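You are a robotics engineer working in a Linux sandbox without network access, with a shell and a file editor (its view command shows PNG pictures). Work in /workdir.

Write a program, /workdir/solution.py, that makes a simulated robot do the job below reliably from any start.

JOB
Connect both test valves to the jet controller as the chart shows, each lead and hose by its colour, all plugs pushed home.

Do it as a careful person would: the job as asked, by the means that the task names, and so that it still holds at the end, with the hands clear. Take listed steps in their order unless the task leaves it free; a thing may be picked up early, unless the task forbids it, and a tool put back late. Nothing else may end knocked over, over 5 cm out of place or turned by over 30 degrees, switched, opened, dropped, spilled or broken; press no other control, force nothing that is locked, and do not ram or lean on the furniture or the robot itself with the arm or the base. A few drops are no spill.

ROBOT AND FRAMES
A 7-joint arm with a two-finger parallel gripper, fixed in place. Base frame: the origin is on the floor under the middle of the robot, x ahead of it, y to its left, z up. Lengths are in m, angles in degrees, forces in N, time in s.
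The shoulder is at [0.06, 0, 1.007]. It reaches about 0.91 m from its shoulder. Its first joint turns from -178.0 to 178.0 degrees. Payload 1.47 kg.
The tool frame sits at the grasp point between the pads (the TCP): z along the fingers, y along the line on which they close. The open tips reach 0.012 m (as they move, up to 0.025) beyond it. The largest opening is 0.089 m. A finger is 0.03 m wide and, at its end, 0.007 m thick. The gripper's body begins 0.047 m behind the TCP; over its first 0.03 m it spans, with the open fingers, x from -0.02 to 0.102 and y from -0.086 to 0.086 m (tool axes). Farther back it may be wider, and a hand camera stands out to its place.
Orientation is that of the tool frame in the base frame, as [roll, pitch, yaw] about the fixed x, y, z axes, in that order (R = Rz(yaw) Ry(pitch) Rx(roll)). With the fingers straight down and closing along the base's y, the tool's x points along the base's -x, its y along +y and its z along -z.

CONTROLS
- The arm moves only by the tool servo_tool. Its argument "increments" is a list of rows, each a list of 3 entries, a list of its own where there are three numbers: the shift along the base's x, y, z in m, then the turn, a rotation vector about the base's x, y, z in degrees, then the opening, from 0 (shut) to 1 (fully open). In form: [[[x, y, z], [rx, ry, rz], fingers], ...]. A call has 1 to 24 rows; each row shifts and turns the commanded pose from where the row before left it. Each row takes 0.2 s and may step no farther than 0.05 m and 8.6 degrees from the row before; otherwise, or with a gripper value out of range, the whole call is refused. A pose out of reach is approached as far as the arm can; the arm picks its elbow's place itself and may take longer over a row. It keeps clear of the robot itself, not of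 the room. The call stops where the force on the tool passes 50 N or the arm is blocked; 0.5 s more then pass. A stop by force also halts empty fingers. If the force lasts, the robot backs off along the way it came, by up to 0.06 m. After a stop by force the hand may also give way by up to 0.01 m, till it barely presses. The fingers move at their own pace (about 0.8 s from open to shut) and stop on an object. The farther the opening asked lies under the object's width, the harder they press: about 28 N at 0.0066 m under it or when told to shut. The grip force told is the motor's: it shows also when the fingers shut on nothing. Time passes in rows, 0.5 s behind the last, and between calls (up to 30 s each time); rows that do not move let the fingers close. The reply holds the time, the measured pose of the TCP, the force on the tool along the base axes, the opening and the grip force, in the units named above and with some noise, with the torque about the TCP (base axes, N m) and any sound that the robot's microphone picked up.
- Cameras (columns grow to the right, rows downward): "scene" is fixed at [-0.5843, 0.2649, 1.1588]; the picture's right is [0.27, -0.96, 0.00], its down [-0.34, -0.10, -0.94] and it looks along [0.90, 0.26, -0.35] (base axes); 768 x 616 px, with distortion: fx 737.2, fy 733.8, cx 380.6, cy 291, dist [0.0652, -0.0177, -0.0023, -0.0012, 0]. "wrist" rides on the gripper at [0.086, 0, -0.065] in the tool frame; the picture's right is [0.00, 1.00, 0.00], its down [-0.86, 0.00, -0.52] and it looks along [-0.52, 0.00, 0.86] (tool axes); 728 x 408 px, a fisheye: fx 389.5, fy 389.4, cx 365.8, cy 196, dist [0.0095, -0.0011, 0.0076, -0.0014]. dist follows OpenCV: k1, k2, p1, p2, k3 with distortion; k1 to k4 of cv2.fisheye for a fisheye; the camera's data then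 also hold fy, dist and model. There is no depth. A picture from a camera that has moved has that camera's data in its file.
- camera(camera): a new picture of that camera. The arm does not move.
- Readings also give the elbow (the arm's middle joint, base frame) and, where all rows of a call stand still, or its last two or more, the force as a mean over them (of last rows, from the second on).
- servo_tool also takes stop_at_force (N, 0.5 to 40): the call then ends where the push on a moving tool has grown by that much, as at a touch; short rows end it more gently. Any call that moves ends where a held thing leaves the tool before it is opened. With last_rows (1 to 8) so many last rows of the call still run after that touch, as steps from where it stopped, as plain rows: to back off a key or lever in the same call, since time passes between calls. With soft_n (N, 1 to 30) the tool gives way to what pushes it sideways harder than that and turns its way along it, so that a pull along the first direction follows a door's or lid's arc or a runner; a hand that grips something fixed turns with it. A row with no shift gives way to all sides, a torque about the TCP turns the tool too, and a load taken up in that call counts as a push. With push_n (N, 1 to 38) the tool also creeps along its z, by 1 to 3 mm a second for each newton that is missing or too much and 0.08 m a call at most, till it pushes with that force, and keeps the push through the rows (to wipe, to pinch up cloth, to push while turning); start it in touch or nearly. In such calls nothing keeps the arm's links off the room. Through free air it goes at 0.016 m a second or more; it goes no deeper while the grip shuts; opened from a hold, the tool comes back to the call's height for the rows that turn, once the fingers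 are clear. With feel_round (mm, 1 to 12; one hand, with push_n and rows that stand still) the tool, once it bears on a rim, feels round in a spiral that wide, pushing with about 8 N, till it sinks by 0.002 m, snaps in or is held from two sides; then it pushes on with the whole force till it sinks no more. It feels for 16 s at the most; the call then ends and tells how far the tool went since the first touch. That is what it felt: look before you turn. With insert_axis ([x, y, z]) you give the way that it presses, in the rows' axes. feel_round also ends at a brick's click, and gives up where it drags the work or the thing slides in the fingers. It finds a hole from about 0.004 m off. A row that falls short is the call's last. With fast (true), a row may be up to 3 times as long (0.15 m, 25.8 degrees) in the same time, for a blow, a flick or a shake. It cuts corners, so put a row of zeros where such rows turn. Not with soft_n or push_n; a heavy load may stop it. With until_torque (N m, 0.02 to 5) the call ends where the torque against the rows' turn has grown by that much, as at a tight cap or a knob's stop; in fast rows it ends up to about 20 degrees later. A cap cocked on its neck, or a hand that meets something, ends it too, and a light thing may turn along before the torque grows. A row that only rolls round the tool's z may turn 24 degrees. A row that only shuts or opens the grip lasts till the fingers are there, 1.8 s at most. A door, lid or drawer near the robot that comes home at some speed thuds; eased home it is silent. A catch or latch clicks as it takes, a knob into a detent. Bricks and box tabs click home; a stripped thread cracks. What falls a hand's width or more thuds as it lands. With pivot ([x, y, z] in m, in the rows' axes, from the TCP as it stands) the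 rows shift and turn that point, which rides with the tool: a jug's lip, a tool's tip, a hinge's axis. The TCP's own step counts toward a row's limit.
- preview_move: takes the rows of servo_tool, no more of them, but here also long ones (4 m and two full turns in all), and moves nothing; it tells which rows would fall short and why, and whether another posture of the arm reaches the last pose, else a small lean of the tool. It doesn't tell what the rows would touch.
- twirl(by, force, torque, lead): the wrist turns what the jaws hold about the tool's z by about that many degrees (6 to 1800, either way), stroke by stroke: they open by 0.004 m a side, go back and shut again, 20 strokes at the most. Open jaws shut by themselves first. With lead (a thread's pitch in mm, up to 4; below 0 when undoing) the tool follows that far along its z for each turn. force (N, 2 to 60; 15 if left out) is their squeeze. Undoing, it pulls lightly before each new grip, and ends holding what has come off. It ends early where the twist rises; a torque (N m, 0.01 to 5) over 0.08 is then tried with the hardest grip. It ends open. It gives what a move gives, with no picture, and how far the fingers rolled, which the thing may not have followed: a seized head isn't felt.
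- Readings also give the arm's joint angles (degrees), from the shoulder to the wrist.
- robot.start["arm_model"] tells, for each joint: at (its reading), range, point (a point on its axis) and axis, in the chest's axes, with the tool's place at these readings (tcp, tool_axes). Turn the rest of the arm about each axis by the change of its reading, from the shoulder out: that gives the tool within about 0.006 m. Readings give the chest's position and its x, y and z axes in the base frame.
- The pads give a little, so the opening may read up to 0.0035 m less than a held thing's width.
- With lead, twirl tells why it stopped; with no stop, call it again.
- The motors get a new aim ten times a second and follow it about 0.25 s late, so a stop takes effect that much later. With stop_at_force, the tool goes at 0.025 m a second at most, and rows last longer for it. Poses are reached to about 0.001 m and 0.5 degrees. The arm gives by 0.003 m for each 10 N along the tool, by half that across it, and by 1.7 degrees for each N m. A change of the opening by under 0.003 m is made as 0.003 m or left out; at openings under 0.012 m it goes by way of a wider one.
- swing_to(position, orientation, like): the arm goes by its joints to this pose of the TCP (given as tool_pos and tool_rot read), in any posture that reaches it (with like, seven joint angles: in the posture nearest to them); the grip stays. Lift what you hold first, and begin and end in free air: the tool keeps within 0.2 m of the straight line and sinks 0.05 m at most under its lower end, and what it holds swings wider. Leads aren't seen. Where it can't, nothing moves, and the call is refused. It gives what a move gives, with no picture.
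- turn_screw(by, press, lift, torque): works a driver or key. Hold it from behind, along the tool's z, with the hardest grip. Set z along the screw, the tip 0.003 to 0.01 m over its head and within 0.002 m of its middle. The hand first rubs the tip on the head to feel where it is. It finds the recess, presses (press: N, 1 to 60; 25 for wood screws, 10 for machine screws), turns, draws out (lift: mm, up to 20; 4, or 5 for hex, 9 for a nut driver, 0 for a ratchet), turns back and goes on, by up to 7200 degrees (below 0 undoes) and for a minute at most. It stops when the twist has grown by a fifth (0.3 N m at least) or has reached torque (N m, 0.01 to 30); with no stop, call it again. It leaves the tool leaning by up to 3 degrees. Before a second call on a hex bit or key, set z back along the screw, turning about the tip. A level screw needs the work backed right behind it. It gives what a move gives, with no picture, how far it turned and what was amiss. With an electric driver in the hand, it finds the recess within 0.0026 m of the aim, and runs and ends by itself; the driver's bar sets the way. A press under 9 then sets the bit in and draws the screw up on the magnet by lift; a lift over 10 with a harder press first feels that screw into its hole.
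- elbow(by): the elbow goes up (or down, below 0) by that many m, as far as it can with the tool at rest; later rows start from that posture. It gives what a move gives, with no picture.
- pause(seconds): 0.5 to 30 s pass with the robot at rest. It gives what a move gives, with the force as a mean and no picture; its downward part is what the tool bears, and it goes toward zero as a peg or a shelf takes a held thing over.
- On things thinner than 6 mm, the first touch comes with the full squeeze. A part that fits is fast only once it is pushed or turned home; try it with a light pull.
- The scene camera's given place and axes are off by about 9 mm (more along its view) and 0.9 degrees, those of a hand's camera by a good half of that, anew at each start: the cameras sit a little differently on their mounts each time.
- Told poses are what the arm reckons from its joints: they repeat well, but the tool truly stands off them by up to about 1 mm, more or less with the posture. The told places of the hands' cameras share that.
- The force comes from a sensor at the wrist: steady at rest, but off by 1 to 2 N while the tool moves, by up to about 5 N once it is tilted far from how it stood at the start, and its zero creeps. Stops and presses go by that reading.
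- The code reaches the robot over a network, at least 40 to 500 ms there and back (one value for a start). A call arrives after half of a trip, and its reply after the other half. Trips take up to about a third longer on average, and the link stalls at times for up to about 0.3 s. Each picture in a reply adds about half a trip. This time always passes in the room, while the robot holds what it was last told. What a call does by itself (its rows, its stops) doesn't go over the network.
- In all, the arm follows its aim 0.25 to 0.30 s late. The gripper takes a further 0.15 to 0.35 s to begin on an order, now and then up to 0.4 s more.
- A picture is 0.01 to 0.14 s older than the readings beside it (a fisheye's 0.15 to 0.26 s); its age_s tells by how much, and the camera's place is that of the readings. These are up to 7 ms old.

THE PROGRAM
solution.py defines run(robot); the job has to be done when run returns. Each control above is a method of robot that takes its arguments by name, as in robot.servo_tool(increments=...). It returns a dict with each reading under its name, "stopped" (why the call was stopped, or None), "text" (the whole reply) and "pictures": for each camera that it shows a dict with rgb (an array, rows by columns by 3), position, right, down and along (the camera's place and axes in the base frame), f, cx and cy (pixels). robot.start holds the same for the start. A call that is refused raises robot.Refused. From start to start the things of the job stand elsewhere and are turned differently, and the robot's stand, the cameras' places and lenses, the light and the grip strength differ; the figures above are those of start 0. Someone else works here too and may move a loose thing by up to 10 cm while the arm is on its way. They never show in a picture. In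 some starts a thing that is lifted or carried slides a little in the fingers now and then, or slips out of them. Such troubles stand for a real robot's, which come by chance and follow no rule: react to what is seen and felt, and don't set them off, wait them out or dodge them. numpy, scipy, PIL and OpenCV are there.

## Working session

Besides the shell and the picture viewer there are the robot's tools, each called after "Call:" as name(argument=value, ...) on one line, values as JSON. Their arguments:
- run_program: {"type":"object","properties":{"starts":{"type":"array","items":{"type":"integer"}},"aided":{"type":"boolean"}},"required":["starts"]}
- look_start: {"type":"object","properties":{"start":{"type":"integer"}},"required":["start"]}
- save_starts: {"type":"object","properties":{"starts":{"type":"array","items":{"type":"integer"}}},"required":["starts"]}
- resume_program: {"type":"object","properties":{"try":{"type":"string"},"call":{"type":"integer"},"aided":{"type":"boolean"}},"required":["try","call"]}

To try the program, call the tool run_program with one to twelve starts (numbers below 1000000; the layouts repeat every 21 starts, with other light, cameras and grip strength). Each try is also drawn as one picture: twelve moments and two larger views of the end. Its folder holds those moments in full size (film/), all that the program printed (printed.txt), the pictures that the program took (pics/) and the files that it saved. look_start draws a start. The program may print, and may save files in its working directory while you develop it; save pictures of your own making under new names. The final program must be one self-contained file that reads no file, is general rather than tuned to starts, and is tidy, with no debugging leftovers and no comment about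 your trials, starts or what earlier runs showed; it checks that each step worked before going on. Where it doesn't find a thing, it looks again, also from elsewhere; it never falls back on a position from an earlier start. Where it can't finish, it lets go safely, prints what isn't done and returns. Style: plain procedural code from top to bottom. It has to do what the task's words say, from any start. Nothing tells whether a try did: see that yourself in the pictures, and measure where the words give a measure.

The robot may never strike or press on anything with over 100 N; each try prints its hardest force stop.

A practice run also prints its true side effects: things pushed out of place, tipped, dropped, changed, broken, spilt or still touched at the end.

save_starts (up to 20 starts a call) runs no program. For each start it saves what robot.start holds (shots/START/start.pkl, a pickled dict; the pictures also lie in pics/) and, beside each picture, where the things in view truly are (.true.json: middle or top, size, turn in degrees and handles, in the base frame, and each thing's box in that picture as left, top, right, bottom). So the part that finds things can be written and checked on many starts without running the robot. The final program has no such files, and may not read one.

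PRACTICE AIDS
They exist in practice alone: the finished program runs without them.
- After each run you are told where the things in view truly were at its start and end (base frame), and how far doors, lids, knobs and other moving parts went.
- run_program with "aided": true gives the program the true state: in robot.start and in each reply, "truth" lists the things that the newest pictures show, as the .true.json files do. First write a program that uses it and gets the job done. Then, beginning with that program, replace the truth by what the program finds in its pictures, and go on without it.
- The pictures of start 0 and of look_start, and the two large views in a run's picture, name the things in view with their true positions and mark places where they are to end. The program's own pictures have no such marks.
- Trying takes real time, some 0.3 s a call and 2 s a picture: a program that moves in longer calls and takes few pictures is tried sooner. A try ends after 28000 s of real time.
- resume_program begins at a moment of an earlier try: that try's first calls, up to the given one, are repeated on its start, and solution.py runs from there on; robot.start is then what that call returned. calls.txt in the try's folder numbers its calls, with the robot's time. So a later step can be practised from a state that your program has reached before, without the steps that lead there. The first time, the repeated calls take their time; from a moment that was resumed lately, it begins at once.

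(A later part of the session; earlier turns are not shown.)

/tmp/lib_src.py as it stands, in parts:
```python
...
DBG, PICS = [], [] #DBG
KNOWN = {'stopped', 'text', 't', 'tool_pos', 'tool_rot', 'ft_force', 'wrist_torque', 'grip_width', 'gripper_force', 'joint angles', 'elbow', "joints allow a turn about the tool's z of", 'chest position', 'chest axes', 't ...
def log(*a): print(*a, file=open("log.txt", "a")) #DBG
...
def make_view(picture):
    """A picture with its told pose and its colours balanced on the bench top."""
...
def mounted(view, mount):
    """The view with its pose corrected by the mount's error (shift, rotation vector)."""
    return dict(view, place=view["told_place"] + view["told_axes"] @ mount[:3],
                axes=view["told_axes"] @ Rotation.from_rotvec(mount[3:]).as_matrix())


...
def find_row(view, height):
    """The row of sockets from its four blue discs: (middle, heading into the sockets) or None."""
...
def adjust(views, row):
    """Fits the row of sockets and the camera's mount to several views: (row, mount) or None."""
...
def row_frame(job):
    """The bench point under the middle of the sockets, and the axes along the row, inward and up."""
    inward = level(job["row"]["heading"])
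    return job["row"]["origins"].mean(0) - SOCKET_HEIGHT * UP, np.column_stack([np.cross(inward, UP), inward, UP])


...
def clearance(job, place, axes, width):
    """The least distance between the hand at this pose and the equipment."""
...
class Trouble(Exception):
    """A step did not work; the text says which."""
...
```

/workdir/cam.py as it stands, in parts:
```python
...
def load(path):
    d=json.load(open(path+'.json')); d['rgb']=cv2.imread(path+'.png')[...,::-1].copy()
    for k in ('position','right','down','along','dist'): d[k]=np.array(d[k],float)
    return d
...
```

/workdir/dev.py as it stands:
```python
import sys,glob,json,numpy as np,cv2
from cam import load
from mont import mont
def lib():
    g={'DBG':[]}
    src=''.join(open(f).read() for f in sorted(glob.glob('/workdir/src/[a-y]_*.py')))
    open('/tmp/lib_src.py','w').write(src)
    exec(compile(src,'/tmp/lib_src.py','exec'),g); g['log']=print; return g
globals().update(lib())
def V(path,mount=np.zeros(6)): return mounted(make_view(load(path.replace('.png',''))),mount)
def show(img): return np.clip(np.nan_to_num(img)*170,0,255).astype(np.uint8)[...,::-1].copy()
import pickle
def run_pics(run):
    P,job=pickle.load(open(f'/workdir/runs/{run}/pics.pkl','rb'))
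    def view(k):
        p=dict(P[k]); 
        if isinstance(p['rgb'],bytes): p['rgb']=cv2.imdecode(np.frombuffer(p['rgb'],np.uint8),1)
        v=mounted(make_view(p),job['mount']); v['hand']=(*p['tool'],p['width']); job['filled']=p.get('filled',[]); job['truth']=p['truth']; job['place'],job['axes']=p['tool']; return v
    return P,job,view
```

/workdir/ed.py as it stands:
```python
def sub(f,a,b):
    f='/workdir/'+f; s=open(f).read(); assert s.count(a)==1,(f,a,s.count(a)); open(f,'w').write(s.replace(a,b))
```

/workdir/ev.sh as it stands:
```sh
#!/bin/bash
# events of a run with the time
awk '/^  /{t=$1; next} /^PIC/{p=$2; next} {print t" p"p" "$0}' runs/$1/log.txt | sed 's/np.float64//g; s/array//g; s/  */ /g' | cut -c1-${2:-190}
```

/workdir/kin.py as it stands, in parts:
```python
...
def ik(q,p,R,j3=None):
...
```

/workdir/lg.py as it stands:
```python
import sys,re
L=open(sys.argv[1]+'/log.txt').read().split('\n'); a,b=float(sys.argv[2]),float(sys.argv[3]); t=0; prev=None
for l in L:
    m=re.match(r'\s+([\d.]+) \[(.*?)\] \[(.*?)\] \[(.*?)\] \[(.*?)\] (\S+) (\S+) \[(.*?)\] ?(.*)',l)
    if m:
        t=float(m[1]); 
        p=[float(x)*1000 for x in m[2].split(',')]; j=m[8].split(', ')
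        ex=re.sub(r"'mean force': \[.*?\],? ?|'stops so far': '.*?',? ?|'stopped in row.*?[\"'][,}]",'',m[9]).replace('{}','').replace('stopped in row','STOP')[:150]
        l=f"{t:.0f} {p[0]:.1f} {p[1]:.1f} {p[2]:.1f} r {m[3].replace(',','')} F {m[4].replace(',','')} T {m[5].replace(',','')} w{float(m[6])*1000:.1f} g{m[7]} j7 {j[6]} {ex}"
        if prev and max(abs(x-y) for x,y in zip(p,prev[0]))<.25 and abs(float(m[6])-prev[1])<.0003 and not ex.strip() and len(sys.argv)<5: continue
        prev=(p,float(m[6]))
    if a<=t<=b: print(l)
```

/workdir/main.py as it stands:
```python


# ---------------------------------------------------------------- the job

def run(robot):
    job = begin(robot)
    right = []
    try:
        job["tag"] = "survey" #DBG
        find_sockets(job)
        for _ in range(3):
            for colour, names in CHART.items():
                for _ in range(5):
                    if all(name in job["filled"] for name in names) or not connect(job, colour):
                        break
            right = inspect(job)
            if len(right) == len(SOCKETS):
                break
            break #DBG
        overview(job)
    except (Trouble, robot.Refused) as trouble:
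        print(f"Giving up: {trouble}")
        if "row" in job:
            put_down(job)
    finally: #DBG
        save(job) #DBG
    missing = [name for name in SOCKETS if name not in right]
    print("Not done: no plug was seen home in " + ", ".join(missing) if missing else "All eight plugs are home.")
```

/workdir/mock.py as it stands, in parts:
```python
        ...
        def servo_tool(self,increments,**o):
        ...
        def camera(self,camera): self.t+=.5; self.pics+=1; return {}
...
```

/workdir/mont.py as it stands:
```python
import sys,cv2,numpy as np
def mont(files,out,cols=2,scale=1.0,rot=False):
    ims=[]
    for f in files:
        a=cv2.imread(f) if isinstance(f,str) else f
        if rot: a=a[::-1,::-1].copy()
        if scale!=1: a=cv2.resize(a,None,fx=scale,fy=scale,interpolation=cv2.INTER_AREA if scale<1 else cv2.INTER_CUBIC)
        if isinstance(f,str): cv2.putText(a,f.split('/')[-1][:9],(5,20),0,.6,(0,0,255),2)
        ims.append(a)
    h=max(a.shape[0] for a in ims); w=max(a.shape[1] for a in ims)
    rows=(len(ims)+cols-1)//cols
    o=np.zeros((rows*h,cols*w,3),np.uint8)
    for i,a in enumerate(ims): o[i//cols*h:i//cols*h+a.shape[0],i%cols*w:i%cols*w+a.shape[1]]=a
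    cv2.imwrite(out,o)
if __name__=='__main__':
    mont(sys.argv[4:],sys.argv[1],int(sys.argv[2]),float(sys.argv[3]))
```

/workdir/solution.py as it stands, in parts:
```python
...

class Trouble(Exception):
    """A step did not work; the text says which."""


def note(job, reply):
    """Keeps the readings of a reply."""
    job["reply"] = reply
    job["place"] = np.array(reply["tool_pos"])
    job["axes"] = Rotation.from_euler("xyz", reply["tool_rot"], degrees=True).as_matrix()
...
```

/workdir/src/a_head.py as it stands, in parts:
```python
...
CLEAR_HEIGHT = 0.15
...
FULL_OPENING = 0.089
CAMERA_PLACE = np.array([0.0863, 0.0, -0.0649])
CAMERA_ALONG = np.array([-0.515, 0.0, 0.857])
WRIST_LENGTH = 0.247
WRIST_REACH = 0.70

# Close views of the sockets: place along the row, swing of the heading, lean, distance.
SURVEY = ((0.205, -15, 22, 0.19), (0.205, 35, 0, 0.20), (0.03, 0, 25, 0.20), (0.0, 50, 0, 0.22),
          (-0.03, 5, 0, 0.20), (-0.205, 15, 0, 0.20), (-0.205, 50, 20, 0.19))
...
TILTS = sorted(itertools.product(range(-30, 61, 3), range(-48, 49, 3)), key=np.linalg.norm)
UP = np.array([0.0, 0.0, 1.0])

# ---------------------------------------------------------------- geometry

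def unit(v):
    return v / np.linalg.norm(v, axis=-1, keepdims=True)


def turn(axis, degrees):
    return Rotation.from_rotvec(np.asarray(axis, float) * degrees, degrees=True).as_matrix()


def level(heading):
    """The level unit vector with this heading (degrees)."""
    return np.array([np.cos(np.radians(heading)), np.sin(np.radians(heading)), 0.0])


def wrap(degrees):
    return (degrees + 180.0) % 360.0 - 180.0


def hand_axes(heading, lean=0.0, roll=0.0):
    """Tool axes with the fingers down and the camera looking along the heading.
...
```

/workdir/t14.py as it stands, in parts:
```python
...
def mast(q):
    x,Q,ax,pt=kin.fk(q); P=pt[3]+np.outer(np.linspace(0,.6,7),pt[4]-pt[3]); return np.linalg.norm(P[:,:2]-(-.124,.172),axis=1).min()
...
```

```bash
cd /workdir && cp -r src old/src2 && cp main.py old/src2/ && cat ed.py && python3 - <<'EOF'
from ed import sub
sub('src/a_head.py','''WRIST_LENGTH = 0.247
WRIST_REACH = 0.70
''','''
# The arm, in m and degrees, and the mast that stands beside it on the robot's base.
SHOULDER = np.array([0.06, 0.0, 1.007])
UPPER_ARM = 0.298
FOREARM = 0.351
FOREARM_BEND = 12.8
WRIST_LENGTH = 0.247
WRIST_OFFSET = 0.076
MAST = np.array([-0.124, 0.172])
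''')
open('src/d_sarm.py','w').write('''

# ---------------------------------------------------------------- what the arm can reach

def bearing(place):
    """The heading from the shoulder to a place."""
    return np.degrees(np.arctan2(*(place - SHOULDER)[1::-1]))


def wrist_heading(place, heading):
    """The heading, plus or minus full turns, that lies within the wrist's range at this place."""
    middle = bearing(place) + 168
    return middle + wrap(heading - middle)


def reachable(place, angles, spare=0.0):
    """Tells whether the arm, with its elbow up, takes a pose within its joints' ranges and clear of the mast."""
    axes = hand_axes(*angles)
    down, outward = axes[:, 2], level(bearing(place))
    for _ in range(8):
        wrist = place - down * WRIST_LENGTH - outward * WRIST_OFFSET
        span, sideways = np.linalg.norm(wrist - SHOULDER), level(bearing(wrist) + 90)
        opening = np.arccos(np.clip((UPPER_ARM ** 2 + span ** 2 - FOREARM ** 2) / (2 * UPPER_ARM * span), -1, 1))
        elbow = SHOULDER + turn(sideways, -np.degrees(opening)) @ unit(wrist - SHOULDER) * UPPER_ARM
        forearm = turn(sideways, FOREARM_BEND) @ unit(wrist - elbow)
        outward = unit(forearm - down * (forearm @ down))
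    last_joint = bearing(wrist) + 180 - angles[0]
    last_joint += wrap(np.degrees(np.arctan2(-outward @ axes[:, 1], outward @ axes[:, 0])) - last_joint)
    to_mast = np.linalg.norm(np.linspace(elbow, wrist, 12)[:, :2] - MAST, axis=1)
    DBG.append((span, last_joint, np.degrees(np.arccos(forearm @ down)), to_mast[0], to_mast.min())) #DBG
    return (0.30 < span < 0.632 - spare and abs(last_joint) < 171 and forearm @ down < 0.95
            and to_mast[0] > 0.125 + spare / 2 and to_mast.min() > 0.10 + spare / 2)


def tilt_to_reach(place, angles):
    """The angles nearest to the given ones with which the arm reaches a place with room to spare."""
    for more in TILTS:
        if reachable(place, np.add(angles, (0, *more)), 0.012):
            return np.add(angles, (0, *more))
    raise Trouble("a place is out of reach")
''')
EOF
cat > t19.py <<'EOF'
from dev import *
import kin,time
rng=np.random.default_rng(0); E=[]; t=0
for i in range(150):
    p=np.array([rng.uniform(-.25,.55),rng.uniform(.33,.62),rng.uniform(.76,1.1)]); a=(wrist_heading(p,rng.uniform(0,360)),rng.uniform(-10,30),rng.uniform(-25,25))
    t0=time.time(); ok=reachable(p,a); t+=time.time()-t0; m=DBG[-1]
    q,e=kin.ik([bearing(p),20,0,100,0,60,bearing(p)+180-a[0]],p,hand_axes(*a),0)
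    if e<1e-3 and ok: E.append((m[1]-q[6],m[2]-q[5],q[3]))
    elif ok: print('ik fails',p,a,m)
E=np.array(E); print(len(E),np.abs(E[:,:2]).max(0),E[:,2].min(),E[:,2].max(),t/150)
# least lean for a lying plug pointing left
for y in (.33,.36,.40,.44,.48,.52):
    o=''
    for x in np.arange(-.28,-.05,.03):
        r=[next((l for l in range(0,37,6) if reachable(np.array([x+.02,y,.766]),(h,l,0))),-1) for h in (150,180,200)]; o+=' %2d/%2d/%2d'%tuple(r)
    print(y,o)
for x,y in ((-.077,.635),(-.033,.635),(-.077,.535),(-.033,.535),(.023,.585),(.078,.535),(.577,.585),(.577,.635),(.477,.635)):
    print(x,y,[next((r for r in sorted(range(-39,40,3),key=abs) if all(reachable(np.array([x,y-b,.785])-hand_axes(90,l,r)[:,2]*u,(90,l,r)) for b,u in ((.021,.017),(.065,.09),(.05,0),(.021,.12)))),None) for l in (0,12,24,30)])
EOF
python3 t19.py
```

```text
def sub(f,a,b):
    f='/workdir/'+f; s=open(f).read(); assert s.count(a)==1,(f,a,s.count(a)); open(f,'w').write(s.replace(a,b))Traceback (most recent call last):
  File "/workdir/t19.py", line 5, in <module>
    p=np.array([rng.uniform(-.25,.55),rng.uniform(.33,.62),rng.uniform(.76,1.1)]); a=(wrist_heading(p,rng.uniform(0,360)),rng.uniform(-10,30),rng.uniform(-25,25))
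                                                                                      ~~~~~~~~~~~~~^^^^^^^^^^^^^^^^^^^^^^
TypeError: wrist_heading() missing 1 required positional argument: 'heading'
```

```bash
cd /workdir && cat > src/m_move.py <<'EOF'


# ---------------------------------------------------------------- moving and looking

def note(job, reply):
    """Keeps the readings of a reply."""
    job["reply"] = reply
    job["place"] = np.array(reply["tool_pos"])
    job["axes"] = Rotation.from_euler("xyz", reply["tool_rot"], degrees=True).as_matrix()
    job["width"] = reply["grip_width"]
    job["force"] = np.array(reply["ft_force"])
    job["sounds"] += str(reply.get("heard") or "")
    log("  ", *(reply.get(k) for k in ("t", "tool_pos", "tool_rot", "ft_force", "wrist_torque", "grip_width", "gripper_force", "joint angles")), (reply["stopped"] or "")[:90], {k: v for k, v in reply.items() if k not in KNOWN}) #DBG
    return reply


def servo(job, rows, **options):
    """Runs rows of (shift, turn) with the present grip; returns "stopped" or "short" if they ended early."""
    rows = [[list(map(float, shift)), list(map(float, spin)), job["grip"]] for shift, spin in rows]
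    for first in range(0, len(rows), 24):
        reply = note(job, job["robot"].servo_tool(increments=rows[first:first + 24], **options))
        if reply["stopped"]:
            return "stopped"
        if any(name.startswith("out of reach") for name in reply):
            return "short"
    return None


def still(count):
    return [(np.zeros(3), np.zeros(3))] * count


def move(job, place, angles=None, step=0.04, rest=0, **options):
    """Goes straight to a place and (heading, lean, roll); returns why it ended early, or None.

    Headings are not wrapped: they tell which way round the wrist turns.
    """
    start = np.array(job["angles"], float)
    end = start if angles is None else np.array(angles, float)
    slack = Rotation.from_matrix(job["axes"] @ hand_axes(*start).T).as_rotvec()
    swing = np.abs(end - start).sum() + np.degrees(np.linalg.norm(slack))
    count = int(np.ceil(max(np.linalg.norm(place - job["place"]) / step, swing / 8.0, 1)))
    rows, before = [], job["axes"]
    for part in np.arange(1, count + 1) / count:
        axes = Rotation.from_rotvec(slack * (1 - part)).as_matrix() @ hand_axes(*(start + (end - start) * part))
        rows.append(((place - job["place"]) / count, Rotation.from_matrix(axes @ before.T).as_rotvec(degrees=True)))
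        before = axes
    ended = servo(job, rows + still(rest), **options)
    if ended:
        passed = start + np.outer(np.linspace(0, 1, 2 * count + 1), end - start)
        end = max(passed, key=lambda one: np.sum(hand_axes(*one) * job["axes"]))
    job["angles"] = end
    return ended


def travel(job, place, angles, rest=0):
    """Goes through free air, by way of a reachable pose halfway where the straight way falls short."""
    ended = move(job, place, angles, rest=rest)
    for _ in range(3):
        if ended == "short":
            halfway = (job["place"] + place) / 2
            halfway[2] = max(job["place"][2], place[2])
            move(job, halfway, tilt_to_reach(halfway, (job["angles"] + angles) / 2))
            ended = move(job, place, angles, rest=rest)
    if ended:
        raise Trouble("the arm did not get where it was sent")


def settle(job, place, angles=None, within=0.0008):
    """Goes to a place nearby and corrects what the arm falls short by."""
    for _ in range(3):
        move(job, place, angles, step=0.02)
        if np.linalg.norm(job["place"] - place) < within:
            return
    if np.linalg.norm(job["place"] - place) > 0.004:
        raise Trouble("the hand did not get where it was sent")


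def feel_to(job, place, angles=None, force=4.0):
    """Moves slowly and stops at a lasting touch; tells whether it got there."""
    zero = job["force"]
    for _ in range(6):
        start = job["place"]
        if not move(job, place, angles, step=0.02, stop_at_force=force):
            return True
        if np.linalg.norm(job["place"] - start) < 0.003 or np.linalg.norm(job["force"] - zero) > force:
            break
    return False


def set_opening(job, width):
    job["grip"] = float(np.clip(width / FULL_OPENING, 0, 1))
    servo(job, still(2))


def rise_clear(job):
    """Draws the hand straight back until the fingertips are above the equipment."""
    for _ in range(3):
        missing = row_frame(job)[0][2] + CLEAR_HEIGHT - job["place"][2]
        if missing > 0.01:
            move(job, job["place"] + job["axes"][:, 2] / job["axes"][2, 2] * missing, step=0.025)


def square_elbow(job):
    """Brings the elbow back into the upright plane through the wrist, with the hand high in the air."""
    joints = job["reply"]["joint angles"]
    if abs(joints[2]) > 20:
        around = bearing(job["place"])
        like = [around, 0.0, 0.0, 100.0, 0.0, 85.0, around + 180 - job["angles"][0]]
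        try:
            note(job, job["robot"].swing_to(position=job["reply"]["tool_pos"], orientation=job["reply"]["tool_rot"],
                                            like=list(map(float, like))))
        except robot_refused(job) as refusal:
            print(f"The elbow stays as it is: {refusal}")
        log("SWING", joints, job["reply"]["joint angles"]) #DBG


def look(job):
    """A new view from the hand camera."""
    reply = job["robot"].camera(camera="wrist")
    view = make_view(reply["pictures"]["wrist"])
    view["hand"] = (job["place"], job["axes"], job["width"])
    job["truth"] = reply.get("truth") #DBG
    PICS.append(dict(reply["pictures"]["wrist"], truth=reply.get("truth"), tool=(job["place"], job["axes"]), mount=job["mount"], tag=job.get("tag"), width=job["width"], filled=list(job["filled"]))); log("PIC", len(PICS) - 1, job.get("tag")) #DBG
    return mounted(view, job["mount"])


def look_at(job, target, heading, lean, distance, roll=0.0):
    """Aims the camera at a target and takes a view, tilting the hand further where it has to."""
    for more in TILTS:
        angles = np.add((heading, lean, roll), (0, *more))
        place = target - hand_axes(*angles) @ (CAMERA_PLACE + CAMERA_ALONG * distance)
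        if reachable(place, angles, 0.006):
            break
    else:
        raise Trouble("a place to look from is out of reach")
    while "row" in job and (clearance(job, place, hand_axes(*angles), FULL_OPENING) < 0.015
                            or place[2] < row_frame(job)[0][2] + 0.09):
        place = place + 0.005 * UP
    travel(job, place, angles, rest=2)
    return look(job)


def find_sockets(job):
    """Finds the row of sockets from above, then measures it and the camera's mount from close by."""
    for x, y in ((0.26, 0.40), (0.18, 0.45), (0.36, 0.42), (0.26, 0.30), (0.08, 0.42)):
        travel(job, np.array([x, y, 1.13]), (90 if x > 0.2 else 110, 0, 0), rest=2)
        found = find_row(look(job), 0.785)
        if found is None:
            continue
        middle, heading = found
        along = np.cross(level(heading), UP)
        views = [look_at(job, middle + along * at, heading + swing, lean, distance)
                 for at, swing, lean, distance in SURVEY]
        fitted = adjust(views, {"heading": heading, "origins": np.tile(middle, (3, 1))})
        move(job, job["place"] + 0.06 * UP)
        if fitted is not None:
            job["row"], job["mount"] = fitted
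            return
    raise Trouble("the sockets were not found")


def begin(robot):
    """The record that all steps share: the robot, its last readings and what is known so far."""
    job = {"robot": robot, "grip": 1.0, "mount": np.zeros(6), "sounds": "",
           "filled": [], "pushed": set(), "uppermost": None}
    note(job, robot.start)
    joints = robot.start["joint angles"]
    heading = np.degrees(np.arctan2(-job["axes"][1, 0], -job["axes"][0, 0]))
    unwrapped = joints[0] + joints[2] - joints[6] + 180
    job["angles"] = np.array([unwrapped + wrap(heading - unwrapped), 0, 0])
    return job
EOF
sed -i 's/except robot_refused(job) as refusal/except job["robot"].Refused as refusal/' src/m_move.py
python3 - <<'EOF'
from ed import sub
sub('src/a_head.py','''

# ---------------------------------------------------------------- geometry
''','''

class Trouble(Exception):
    """A step did not work; the text says which."""


# ---------------------------------------------------------------- geometry
''')
EOF
python3 t19.py; for s in $(seq 0 19); do python3 -c "
import pickle
s=pickle.load(open('/workdir/shots/$s/start.pkl','rb')); print(s['chest position'],s['tool_pos'],s['joint angles'])"; done | awk 'NR%4==1'
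```

```text
104 [0.13020348 0.1146339 ] 49.76585512954675 146.37994797771978 0.00044356346130371095
0.33  -1/-1/-1 -1/-1/-1 -1/-1/-1 -1/-1/36 -1/36/24 -1/-1/18 -1/-1/24 -1/-1/24
0.36  -1/-1/-1 -1/-1/-1 -1/-1/36 -1/36/30 -1/30/24 -1/18/12  0/ 0/ 0  0/ 0/ 0
0.4  -1/-1/-1 -1/-1/-1 -1/-1/-1 -1/30/24 -1/18/12  0/ 0/ 0  0/ 0/ 0  0/ 0/ 0
0.44  -1/-1/-1 -1/-1/-1 -1/-1/-1 -1/24/30 36/ 6/ 6  0/ 0/ 0  0/ 0/ 0  0/ 0/ 0
0.48  -1/-1/-1 -1/-1/-1 -1/-1/36 -1/30/30 36/18/18  0/ 0/ 0  0/ 0/ 0  0/ 0/ 0
0.52  -1/-1/-1 -1/-1/-1 -1/-1/36 -1/30/24 36/18/18  6/ 6/ 6  0/ 0/ 0  0/ 0/ 0
-0.077 0.635 [-21, -18, -27, -30]
-0.033 0.635 [-18, -15, -24, -27]
-0.077 0.535 [-21, -18, -30, None]
-0.033 0.535 [-15, -15, -27, None]
0.023 0.585 [-12, -9, -21, -24]
0.078 0.535 [-6, -6, -21, -27]
0.577 0.585 [21, 9, 0, 0]
0.577 0.635 [None, 21, 9, 3]
0.477 0.635 [15, 0, 0, 0]
[0.0, -0.0, 1.0069] [0.4421, 0.2941, 1.0905] [34.8, 1.0, 2.9, 95.5, -0.1, 83.6, -142.4]
[0.0002, -0.0001, 1.007] [0.4127, 0.2091, 1.0433] [54.2, -14.4, -20.8, 118.4, -5.3, 75.1, -144.7]
[0.0002, 0.0001, 1.0067] [0.0544, 0.4573, 1.0928] [89.9, -3.9, 0.8, 100.7, 0.0, 83.3, -89.3]
[0.0001, -0.0, 1.0069] [0.0222, 0.42, 1.0847] [93.8, -10.9, 1.2, 109.2, 0.2, 81.7, -85.1]
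[-0.0, -0.0, 1.0071] [0.3794, 0.0967, 1.0616] [68.8, -38.4, -37.3, 126.9, -22.2, 85.7, -140.4]
```

```bash
cd /workdir && cat > m4.py <<'EOF'


def run(robot):
    job = begin(robot)
    top = np.array([.15, .40, 1.10])
    travel(job, top, (130, 0, 0))
    travel(job, np.array([-.05, .45, 1.0]), (180, 0, 0))
    travel(job, top, (90, -6, 0))
    print(job["reply"]["joint angles"], job["reply"]["t"])
    r = robot.swing_to(position=job["reply"]["tool_pos"], orientation=job["reply"]["tool_rot"], like=[30, 0, 50, 100, 0, 85, 167]); note(job, r)
    print(job["reply"]["joint angles"], job["reply"]["t"], job["place"])
    square_elbow(job)
    print(job["reply"]["joint angles"], job["reply"]["t"], job["place"])
    first = True
    for y in (.36, .40, .44, .48, .52):
        for lean in (0, 12, 24):
            o = ""
            for x in (-.26, -.23, -.20, -.17, -.14):
                o += " |"
                for h in (155, 180):
                    a = np.array((h, lean, 0.)); g = np.array([x + .02, y, .766]); ab = g - hand_axes(*a)[:, 2] * .115
                    rows = []; p, A = job["place"], job["axes"]
                    for k in range(1, 5):
                        q = job["place"] + (ab - job["place"]) * k / 4; B = hand_axes(*(job["angles"] + (a - job["angles"]) * k / 4))
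                        rows.append([(q - p).tolist(), Rotation.from_matrix(B @ A.T).as_rotvec(degrees=True).tolist(), 1.0]); p, A = q, B
                    rows.append([(g - p).tolist(), [0, 0, 0], 1.0])
                    r = robot.preview_move(increments=rows)
                    log(x, y, h, lean, {k: v for k, v in r.items() if k != "pictures"})
                    o += " ." if "short" not in r["text"] or "no row" in r["text"].lower() else " X"
            print(y, lean, o)
EOF
cat src/[a-m]_*.py m4.py > solution.py; python3 -m py_compile solution.py
```

```text
(no output)
```

Call:
run_program(starts=[7], aided=true)

```text
start 7: the program ran to its end; ended at 36 s after 156 calls; force stops 0; side effects: none; picture: runs/015_start7/film.png
truly, at the start (base frame, m): blue air hose middle [0.12, 0.448, 0.743]; blue hose plug middle [-0.128, 0.438, 0.747], turned 92.0 degrees; blue hose plug middle [0.368, 0.455, 0.747], turned 92.0 degrees; black trigger lead middle [0.266, 0.496, 0.743]; black plug middle [0.036, 0.488, 0.747], turned 92.0 degrees; black plug middle [0.496, 0.501, 0.747], turned 92.0 degrees; green air hose middle [0.235, 0.564, 0.743]; green hose plug middle [0.024, 0.546, 0.747], turned 95.0 degrees; green hose plug middle [0.447, 0.579, 0.747], turned -86.0 degrees; yellow trigger lead middle [0.133, 0.594, 0.743]; yellow plug middle [-0.061, 0.586, 0.747], turned 92.0 degrees; yellow plug middle [0.327, 0.599, 0.747], turned 93.0 degrees
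truly, at the end (base frame, m): blue air hose middle [0.12, 0.448, 0.743]; blue hose plug middle [-0.128, 0.438, 0.747], turned 92.0 degrees; blue hose plug middle [0.368, 0.455, 0.747], turned 92.0 degrees; black trigger lead middle [0.266, 0.496, 0.743]; black plug middle [0.036, 0.488, 0.747], turned 92.0 degrees; black plug middle [0.496, 0.501, 0.747], turned 92.0 degrees; green air hose middle [0.235, 0.564, 0.743]; green hose plug middle [0.024, 0.546, 0.747], turned 95.0 degrees; green hose plug middle [0.447, 0.579, 0.747], turned -86.0 degrees; yellow trigger lead middle [0.133, 0.594, 0.743]; yellow plug middle [-0.061, 0.586, 0.747], turned 92.0 degrees; yellow plug middle [0.327, 0.599, 0.747], turned 93.0 degrees
[10.0, -16.9, 57.7, 102.3, 11.7, 92.4, 155.7] 12.6
[32.3, -11.0, 40.6, 102.8, 5.1, 91.1, 161.8] 13.9 [0.1508 0.3998 1.1   ]
[74.2, -8.0, 3.6, 102.8, -1.0, 90.9, 167.7] 15.6 [0.1507 0.3997 1.0997]
0.36 0  | X X | X X | X X | X X | X X
0.36 12  | X X | X X | X X | X X | . .
0.36 24  | X X | X X | X . | X . | . .
0.4 0  | X X | X X | X X | X X | X .
0.4 12  | X X | X X | X X | . . | . .
0.4 24  | X X | X . | X . | . . | . .
0.44 0  | . . | . . | . . | . . | . .
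0.44 12  | X . | X . | . . | . . | . .
0.44 24  | X . | X . | . . | . . | . .
0.48 0  | . . | . . | . . | . . | . .
0.48 12  | . . | . . | . . | . . | . .
0.48 24  | . . | . . | . . | . . | . .
0.52 0  | . . | . . | . . | . . | . .
0.52 12  | . . | . . | . . | . . | . .
0.52 24  | . . | . . | . . | . . | . .
```

```bash
cd /workdir; grep -E "^-0.2(3|6)? 0.(36|4|44) (180|155) (0|12) " runs/015_start7/log.txt | sed "s/'text'.*'stopped'//" | cut -c1-420 | head -14;  grep -E "^-0.2 0.48 180 0 " runs/015_start7/log.txt | cut -c1-500
```

```text
-0.26 0.36 155 0 {'stopped': None, 'text': "would fall short: row 3, 4, 5 (row 3: the arm would meet the robot's body; short by 0.012 m and 2.0 degrees; another posture of the arm reaches the last pose)", 'would fall short': "row 3, 4, 5 (row 3: the arm would meet the robot's body; short by 0.012 m and 2.0 degrees; another posture of the arm reaches the last pose)", 'truth': [{'name': 'blue air hose', 'centre': [0.12
-0.26 0.36 180 0 {'stopped': None, 'text': "would fall short: row 4, 5 (row 4: the arm would meet the robot's body; short by 0.112 m and 23.0 degrees; another posture of the arm reaches the last pose)", 'would fall short': "row 4, 5 (row 4: the arm would meet the robot's body; short by 0.112 m and 23.0 degrees; another posture of the arm reaches the last pose)", 'truth': [{'name': 'blue air hose', 'centre': [0.12, 0.
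-0.23 0.36 155 0 {'stopped': None, 'text': "would fall short: row 4, 5 (row 4: the arm would meet the robot's body; short by 0.082 m and 13.0 degrees; another posture of the arm reaches the last pose)", 'would fall short': "row 4, 5 (row 4: the arm would meet the robot's body; short by 0.082 m and 13.0 degrees; another posture of the arm reaches the last pose)", 'truth': [{'name': 'blue air hose', 'centre': [0.12, 0.
-0.23 0.36 180 0 {'stopped': None, 'text': "would fall short: row 4, 5 (row 4: the arm would meet the robot's body; short by 0.082 m and 18.0 degrees; another posture of the arm reaches the last pose)", 'would fall short': "row 4, 5 (row 4: the arm would meet the robot's body; short by 0.082 m and 18.0 degrees; another posture of the arm reaches the last pose)", 'truth': [{'name': 'blue air hose', 'centre': [0.12, 0.
-0.2 0.36 155 0 {'stopped': None, 'text': "would fall short: row 4, 5 (row 4: the arm would meet the robot's body; short by 0.05 m and 8.0 degrees; another posture of the arm reaches the last pose)", 'would fall short': "row 4, 5 (row 4: the arm would meet the robot's body; short by 0.05 m and 8.0 degrees; another posture of the arm reaches the last pose)", 'truth': [{'name': 'blue air hose', 'centre': [0.12, 0.448, 
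-0.2 0.36 180 0 {'stopped': None, 'text': "would fall short: row 4, 5 (row 4: the arm would meet the robot's body; short by 0.055 m and 13.0 degrees; another posture of the arm reaches the last pose)", 'would fall short': "row 4, 5 (row 4: the arm would meet the robot's body; short by 0.055 m and 13.0 degrees; another posture of the arm reaches the last pose)", 'truth': [{'name': 'blue air hose', 'centre': [0.12, 0.4
-0.26 0.36 155 12 {'stopped': None, 'text': "would fall short: row 4, 5 (row 4: the arm would meet the robot's body; short by 0.048 m and 8.0 degrees; another posture of the arm reaches the last pose)", 'would fall short': "row 4, 5 (row 4: the arm would meet the robot's body; short by 0.048 m and 8.0 degrees; another posture of the arm reaches the last pose)", 'truth': [{'name': 'blue air hose', 'centre': [0.12, 0.4
-0.26 0.36 180 12 {'stopped': None, 'text': "would fall short: row 4, 5 (row 4: the arm would meet the robot's body; short by 0.048 m and 11.0 degrees; another posture of the arm reaches the last pose)", 'would fall short': "row 4, 5 (row 4: the arm would meet the robot's body; short by 0.048 m and 11.0 degrees; another posture of the arm reaches the last pose)", 'truth': [{'name': 'blue air hose', 'centre': [0.12, 0
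-0.23 0.36 155 12 {'stopped': None, 'text': "would fall short: row 4, 5 (row 4: the arm would meet the robot's body; short by 0.021 m and 4.0 degrees; another posture of the arm reaches the last pose)", 'would fall short': "row 4, 5 (row 4: the arm would meet the robot's body; short by 0.021 m and 4.0 degrees; another posture of the arm reaches the last pose)", 'truth': [{'name': 'blue air hose', 'centre': [0.12, 0.4
-0.23 0.36 180 12 {'stopped': None, 'text': "would fall short: row 4, 5 (row 4: the arm would meet the robot's body; short by 0.021 m and 5.0 degrees; another posture of the arm reaches the last pose)", 'would fall short': "row 4, 5 (row 4: the arm would meet the robot's body; short by 0.021 m and 5.0 degrees; another posture of the arm reaches the last pose)", 'truth': [{'name': 'blue air hose', 'centre': [0.12, 0.4
-0.2 0.36 155 12 {'stopped': None, 'text': "would fall short: row 5 (row 5: the arm would meet the robot's body; short by 0.096 m and 0.0 degrees; another posture of the arm reaches the last pose)", 'would fall short': "row 5 (row 5: the arm would meet the robot's body; short by 0.096 m and 0.0 degrees; another posture of the arm reaches the last pose)", 'truth': [{'name': 'blue air hose', 'centre': [0.12, 0.448, 0.7
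-0.2 0.36 180 12 {'stopped': None, 'text': "would fall short: row 5 (row 5: the arm would meet the robot's body; short by 0.096 m and 0.0 degrees; another posture of the arm reaches the last pose)", 'would fall short': "row 5 (row 5: the arm would meet the robot's body; short by 0.096 m and 0.0 degrees; another posture of the arm reaches the last pose)", 'truth': [{'name': 'blue air hose', 'centre': [0.12, 0.448, 0.7
-0.26 0.4 155 0 {'stopped': None, 'text': "would fall short: row 3, 4, 5 (row 3: the arm would meet the robot's body; short by 0.012 m and 2.0 degrees; another posture of the arm reaches the last pose)", 'would fall short': "row 3, 4, 5 (row 3: the arm would meet the robot's body; short by 0.012 m and 2.0 degrees; another posture of the arm reaches the last pose)", 'truth': [{'name': 'blue air hose', 'centre': [0.12,
-0.26 0.4 180 0 {'stopped': None, 'text': "would fall short: row 3, 4, 5 (row 3: the arm would meet the robot's body; short by 0.012 m and 3.0 degrees; another posture of the arm reaches the last pose)", 'would fall short': "row 3, 4, 5 (row 3: the arm would meet the robot's body; short by 0.012 m and 3.0 degrees; another posture of the arm reaches the last pose)", 'truth': [{'name': 'blue air hose', 'centre': [0.12,
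-0.2 0.48 180 0 {'stopped': None, 'text': 'every row is in reach', 'every row is in reach': '', 'truth': [{'name': 'blue air hose', 'centre': [0.12, 0.448, 0.743], 'corners': [[0.344, 0.454, 0.747], [0.344, 0.454, 0.747], [-0.104, 0.439, 0.747], [-0.104, 0.439, 0.747]], 'top_z': 0.747}, {'name': 'blue hose plug', 'centre': [-0.128, 0.438, 0.747], 'size': [0.014, 0.014, 0.052], 'yaw': 92.0, 'tilt': 90, 'foot_top_z': [0.74, 0.754]}, {'name': 'blue hose plug', 'centre': [0.368, 0.455, 0.747], 'size
```

```bash
cd /workdir && python3 - <<'EOF'
s=open('src/d_sarm.py').read()
a=s.index('def reachable'); b=s.index('def tilt_to_reach')
s=s[:a]+'''def arm_fits(place, angles, swivel, spare):
    """Tells whether the arm, its elbow swivelled to the right, takes a pose within its ranges and clear of the mast."""
    axes = hand_axes(*angles)
    down, outward = axes[:, 2], level(bearing(place))
    for _ in range(6):
        wrist = place - down * WRIST_LENGTH - outward * WRIST_OFFSET
        span, line = np.linalg.norm(wrist - SHOULDER), unit(wrist - SHOULDER)
        hinge = turn(line, swivel) @ level(bearing(wrist) + 90)
        opening = np.arccos(np.clip((UPPER_ARM ** 2 + span ** 2 - FOREARM ** 2) / (2 * UPPER_ARM * span), -1, 1))
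        elbow = SHOULDER + turn(hinge, -np.degrees(opening)) @ line * UPPER_ARM
        forearm = turn(hinge, FOREARM_BEND) @ unit(wrist - elbow)
        outward = unit(forearm - down * (forearm @ down))
    last_joint = bearing(wrist) + 180 - angles[0]
    last_joint += wrap(np.degrees(np.arctan2(-outward @ axes[:, 1], outward @ axes[:, 0])) - last_joint)
    to_mast = np.linalg.norm(np.linspace(elbow, wrist, 12)[:, :2] - MAST, axis=1)
    return (0.30 < span < 0.632 - spare and abs(last_joint) < 171 and forearm @ down < 0.95
            and to_mast[0] > 0.125 + spare / 2 and to_mast.min() > 0.108 + spare / 2)


def reachable(place, angles, spare=0.0):
    return any(arm_fits(place, angles, swivel, spare) for swivel in ((0, 12, 24) if bearing(place) > 95 else (0,)))


'''+s[b:]
open('src/d_sarm.py','w').write(s)
EOF
cat > t19.py <<'EOF'
from dev import *
import re
T={}
for l in open('runs/015_start7/log.txt'):
    m=re.match(r'(-0\.\d+) (\S+) (\d+) (\d+) ',l)
    if m: T[float(m[1]),float(m[2]),int(m[3]),int(m[4])]='every row' in l
for y in (.36,.40,.44,.48,.52):
    for lean in (0,12,24):
        o=''
        for x in (-.26,-.23,-.20,-.17,-.14):
            o+=' |'
            for h in (155,180):
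                g=np.array([x+.02,y,.766]); a=(h,lean,0); ok=reachable(g,a) and reachable(g-hand_axes(*a)[:,2]*.115,a)
                o+=' '+{(1,1):'.',(0,0):'X',(1,0):'!',(0,1):'c'}[int(ok),int(T[x,y,h,lean])]
        print(y,'%2d'%lean,o)
EOF
python3 t19.py
```

```text
0.36  0  | X X | X X | X ! | ! ! | ! !
0.36 12  | X ! | X ! | X ! | X ! | c .
0.36 24  | X X | X X | X c | X c | c .
0.4  0  | X ! | X ! | ! ! | ! ! | ! .
0.4 12  | X ! | X ! | X ! | . . | . .
0.4 24  | X X | X c | X . | c . | c .
0.44  0  | c . | . . | . . | . . | . .
0.44 12  | ! . | ! . | . . | . . | . .
0.44 24  | X . | X . | c . | c . | c .
0.48  0  | . . | . . | . . | . . | . .
0.48 12  | . . | . . | . . | . . | . .
0.48 24  | c . | c . | c . | c . | . .
0.52  0  | . . | . . | . . | . . | . .
0.52 12  | . . | . . | . . | . . | . .
0.52 24  | c . | c . | c . | c . | . .
```

```bash
cd /workdir && cat > t20.py <<'EOF'
import re,numpy as np,glob
src=''.join(open(f).read() for f in ['src/a_head.py','src/d_sarm.py'])
T={}
for l in open('runs/015_start7/log.txt'):
    m=re.match(r'(-0\.\d+) (\S+) (\d+) (\d+) ',l)
    if m: T[float(m[1]),float(m[2]),int(m[3]),int(m[4])]='every row' in l
def go(sw,fo,show=False):
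    g={}; exec(src.replace('(0, 12, 24)',str(sw)).replace('> 0.108','> %f'%fo).replace('< 0.95','< 0.965'),g); R={}
    for (x,y,h,lean),t in T.items():
        p=np.array([x+.02,y,.766]); a=(h,lean,0); ok=g['reachable'](p,a) and g['reachable'](p-g['hand_axes'](*a)[:,2]*.115,a)
        R[x,y,h,lean]={(1,1):'.',(0,0):'X',(1,0):'!',(0,1):'c'}[int(ok),int(t)]
    v=list(R.values()); print(sw,fo,'fp',v.count('!'),'fn',v.count('c'))
    if show:
        for y in (.36,.40,.44,.48,.52):
            for lean in (0,12,24): print(y,'%2d'%lean,' | '.join(' '.join(R[x,y,h,lean] for h in (155,180)) for x in (-.26,-.23,-.20,-.17,-.14)))
for sw in ((0,5,10),(0,7,14),(0,9,18),(0,12,24)):
    for fo in (.10,.11,.12,.13,.14): go(sw,fo)
EOF
python3 t20.py
```

```text
(0, 5, 10) 0.1 fp 11 fn 20
(0, 5, 10) 0.11 fp 9 fn 28
(0, 5, 10) 0.12 fp 1 fn 38
(0, 5, 10) 0.13 fp 0 fn 55
(0, 5, 10) 0.14 fp 0 fn 72
(0, 7, 14) 0.1 fp 20 fn 14
(0, 7, 14) 0.11 fp 12 fn 19
(0, 7, 14) 0.12 fp 7 fn 24
(0, 7, 14) 0.13 fp 2 fn 35
(0, 7, 14) 0.14 fp 0 fn 52
(0, 9, 18) 0.1 fp 24 fn 12
(0, 9, 18) 0.11 fp 20 fn 16
(0, 9, 18) 0.12 fp 13 fn 20
(0, 9, 18) 0.13 fp 8 fn 26
(0, 9, 18) 0.14 fp 2 fn 36
(0, 12, 24) 0.1 fp 25 fn 15
(0, 12, 24) 0.11 fp 21 fn 18
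(0, 12, 24) 0.12 fp 16 fn 21
(0, 12, 24) 0.13 fp 10 fn 23
(0, 12, 24) 0.14 fp 6 fn 27
```

```bash
cd /workdir && sed -i '/^for sw in/,$d' t20.py && echo "go((0,9,18),.13,True); go((0,10,20),.135,True)" >> t20.py && python3 t20.py
```

```text
(0, 9, 18) 0.13 fp 8 fn 26
0.36  0 X X | X X | X X | X X | X X
0.36 12 X X | X X | X X | X ! | c .
0.36 24 X X | X X | X c | X c | c c
0.4  0 X X | X X | X X | ! ! | ! .
0.4 12 X X | X ! | ! ! | . . | . .
0.4 24 X X | X c | X . | c . | c .
0.44  0 c c | c c | . . | . . | . .
0.44 12 X . | ! . | . . | . . | . .
0.44 24 X . | X . | c . | c . | c .
0.48  0 c c | . . | . . | . . | . .
0.48 12 . . | . . | . . | . . | . .
0.48 24 c . | c . | c . | c . | c .
0.52  0 c c | . . | . . | . . | . .
0.52 12 . . | . . | . . | . . | . .
0.52 24 c . | c . | . . | . . | . .
(0, 10, 20) 0.135 fp 6 fn 26
0.36  0 X X | X X | X X | X X | X X
0.36 12 X X | X X | X X | X ! | c .
0.36 24 X X | X X | X c | X c | c c
0.4  0 X X | X X | X X | X X | ! .
0.4 12 X X | X ! | ! ! | . . | . .
0.4 24 X X | X c | X . | c . | c .
0.44  0 c c | c c | . . | . . | . .
0.44 12 X . | ! . | . . | . . | . .
0.44 24 X . | X . | c . | c . | c .
0.48  0 c c | . . | . . | . . | . .
0.48 12 . . | . . | . . | . . | . .
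0.48 24 c . | c . | c . | c . | c .
0.52  0 c c | . . | . . | . . | . .
0.52 12 . . | . . | . . | . . | . .
0.52 24 c . | c . | . . | . . | . .
```

```bash
cd /workdir && sed -i 's/(0, 12, 24)/(0, 10, 20)/; s/to_mast.min() > 0.108 + spare \/ 2/to_mast.min() > 0.115 + 0.001 * swivel + spare \/ 2/; s/< 0.95$/< 0.96/' src/d_sarm.py; ls runs/014_start3/pics | grep scene | head -20; python3 lg.py runs/014_start3 55 72; for r in 0 3 6 7; do ./ev.sh 014_start$r 100 | grep -A1 -E "CONNECT (green AIR|black TRIG|yellow VALVE|blue VALVE)" | grep FOUND; done
```

```text
000_scene.json
000_scene.png
049_scene.json
049_scene.png
110_scene.json
110_scene.png
189_scene.json
189_scene.png
260_scene.json
260_scene.png
56 71.3 499.9 1053.4 r 179.8 10.0 -70.1 F -0.2 0.4 0.2 T -0.06 -0.04 0.01 w13.6 g27.2 j7 153.9  
58 93.4 499.7 1093.6 r -179.8 18.7 -75.1 F 0.1 0.0 0.4 T -0.04 0.0 -0.01 w13.6 g27.8 j7 151.4  
59 115.6 499.7 1135.2 r 179.7 27.5 -80.1 F -0.3 -0.4 0.2 T 0.02 -0.06 -0.01 w13.6 g28.0 j7 149.4  
60 138.4 499.9 1175.8 r -179.9 36.3 -84.7 F -0.1 0.6 -0.7 T -0.04 -0.03 0.01 w13.6 g27.6 j7 148.3  
61 160.5 499.9 1216.7 r -180.0 44.8 -90.2 F 0.1 0.4 0.1 T -0.09 -0.04 0.04 w13.6 g28.0 j7 148.9  
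68 472.1 520.7 882.2 r -176.6 0.3 -90.3 F 0.1 0.6 0.0 T -0.07 0.04 -0.01 w13.6 g28.2 j7 146.0  
69 475.9 538.6 808.0 r -177.1 -0.3 -89.8 F -0.2 0.3 0.1 T -0.04 -0.02 0.0 w13.6 g27.9 j7 146.4  
PIC 11 hand
in hand -0.4 3.0 [-20.5  20.6   0.1] ([-19.5, 0.0, 23.0], 90)
72 475.6 546.6 805.9 r -177.1 -0.3 -89.8 F -0.2 0.1 0.3 T -0.01 -0.02 -0.01 w13.6 g27.6 j7 146.7  
87.6 p12 FOUND green [(0.8, [-0.107, -0.071, 0.007], 155)]
180.2 p20 FOUND black [(0.86, [-0.148, -0.128, 0.007], 163), (0.51, [-0.604, -0.034, 0.007], 97), (0
328.5 p32 FOUND yellow [(0.7, [-0.344, -0.083, 0.007], 157)]
419.6 p40 FOUND blue [(0.79, [-0.402, -0.129, 0.007], 177)]
94.8 p12 FOUND green [(0.8, [-0.108, -0.011, 0.007], 146)]
166.9 p21 FOUND black [(0.8, [-0.19, -0.025, 0.007], 156), (0.54, [0.609, 0.008, 0.007], 66), (0.5, 
279.0 p36 FOUND yellow [(0.69, [-0.378, -0.061, 0.007], 149)]
384.9 p44 FOUND blue [(0.84, [-0.393, -0.204, 0.007], 184)]
97.9 p12 FOUND green [(0.81, [-0.128, -0.079, 0.007], 172)]
191.2 p20 FOUND black [(0.81, [-0.173, -0.053, 0.007], 140), (0.58, [-0.604, -0.035, 0.007], 100), (
280.0 p28 FOUND yellow [(0.74, [-0.368, -0.218, 0.007], 185)]
372.0 p36 FOUND blue [(0.77, [-0.316, -0.076, 0.007], 146)]
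102.4 p12 FOUND green [(0.83, [-0.104, -0.16, 0.007], 171)]
210.5 p23 FOUND black [(0.7, [-0.197, -0.064, 0.007], 157), (0.5, [-0.573, -0.039, 0.007], 342), (0.
311.4 p31 FOUND yellow [(0.76, [-0.36, -0.144, 0.007], 162)]
422.5 p42 FOUND blue [(0.81, [-0.293, -0.105, 0.007], 176)]
```

```bash
cd /workdir && python3 - <<'EOF'
import json,glob,re,numpy as np,cv2
from mont import mont
ims=[]
for r in (3,0,6):
    F=sorted(glob.glob(f'runs/014_start{r}/pics/*_scene.png'))[1:5]
    for f in F:
        a=cv2.imread(f); ims.append(cv2.convertScaleAbs(a,alpha=1.3))
mont(ims,'v/a.png',4,.55)
print(list(json.load(open(F[0].replace('png','json')))))
EOF
ls runs/014_start3/pics | head -5
```

```text
['position', 'right', 'down', 'along', 'f', 'cx', 'cy', 'fy', 'dist', 'model', 'age_s']
000_scene.json
000_scene.png
000_wrist.json
000_wrist.png
004_wrist.json
```

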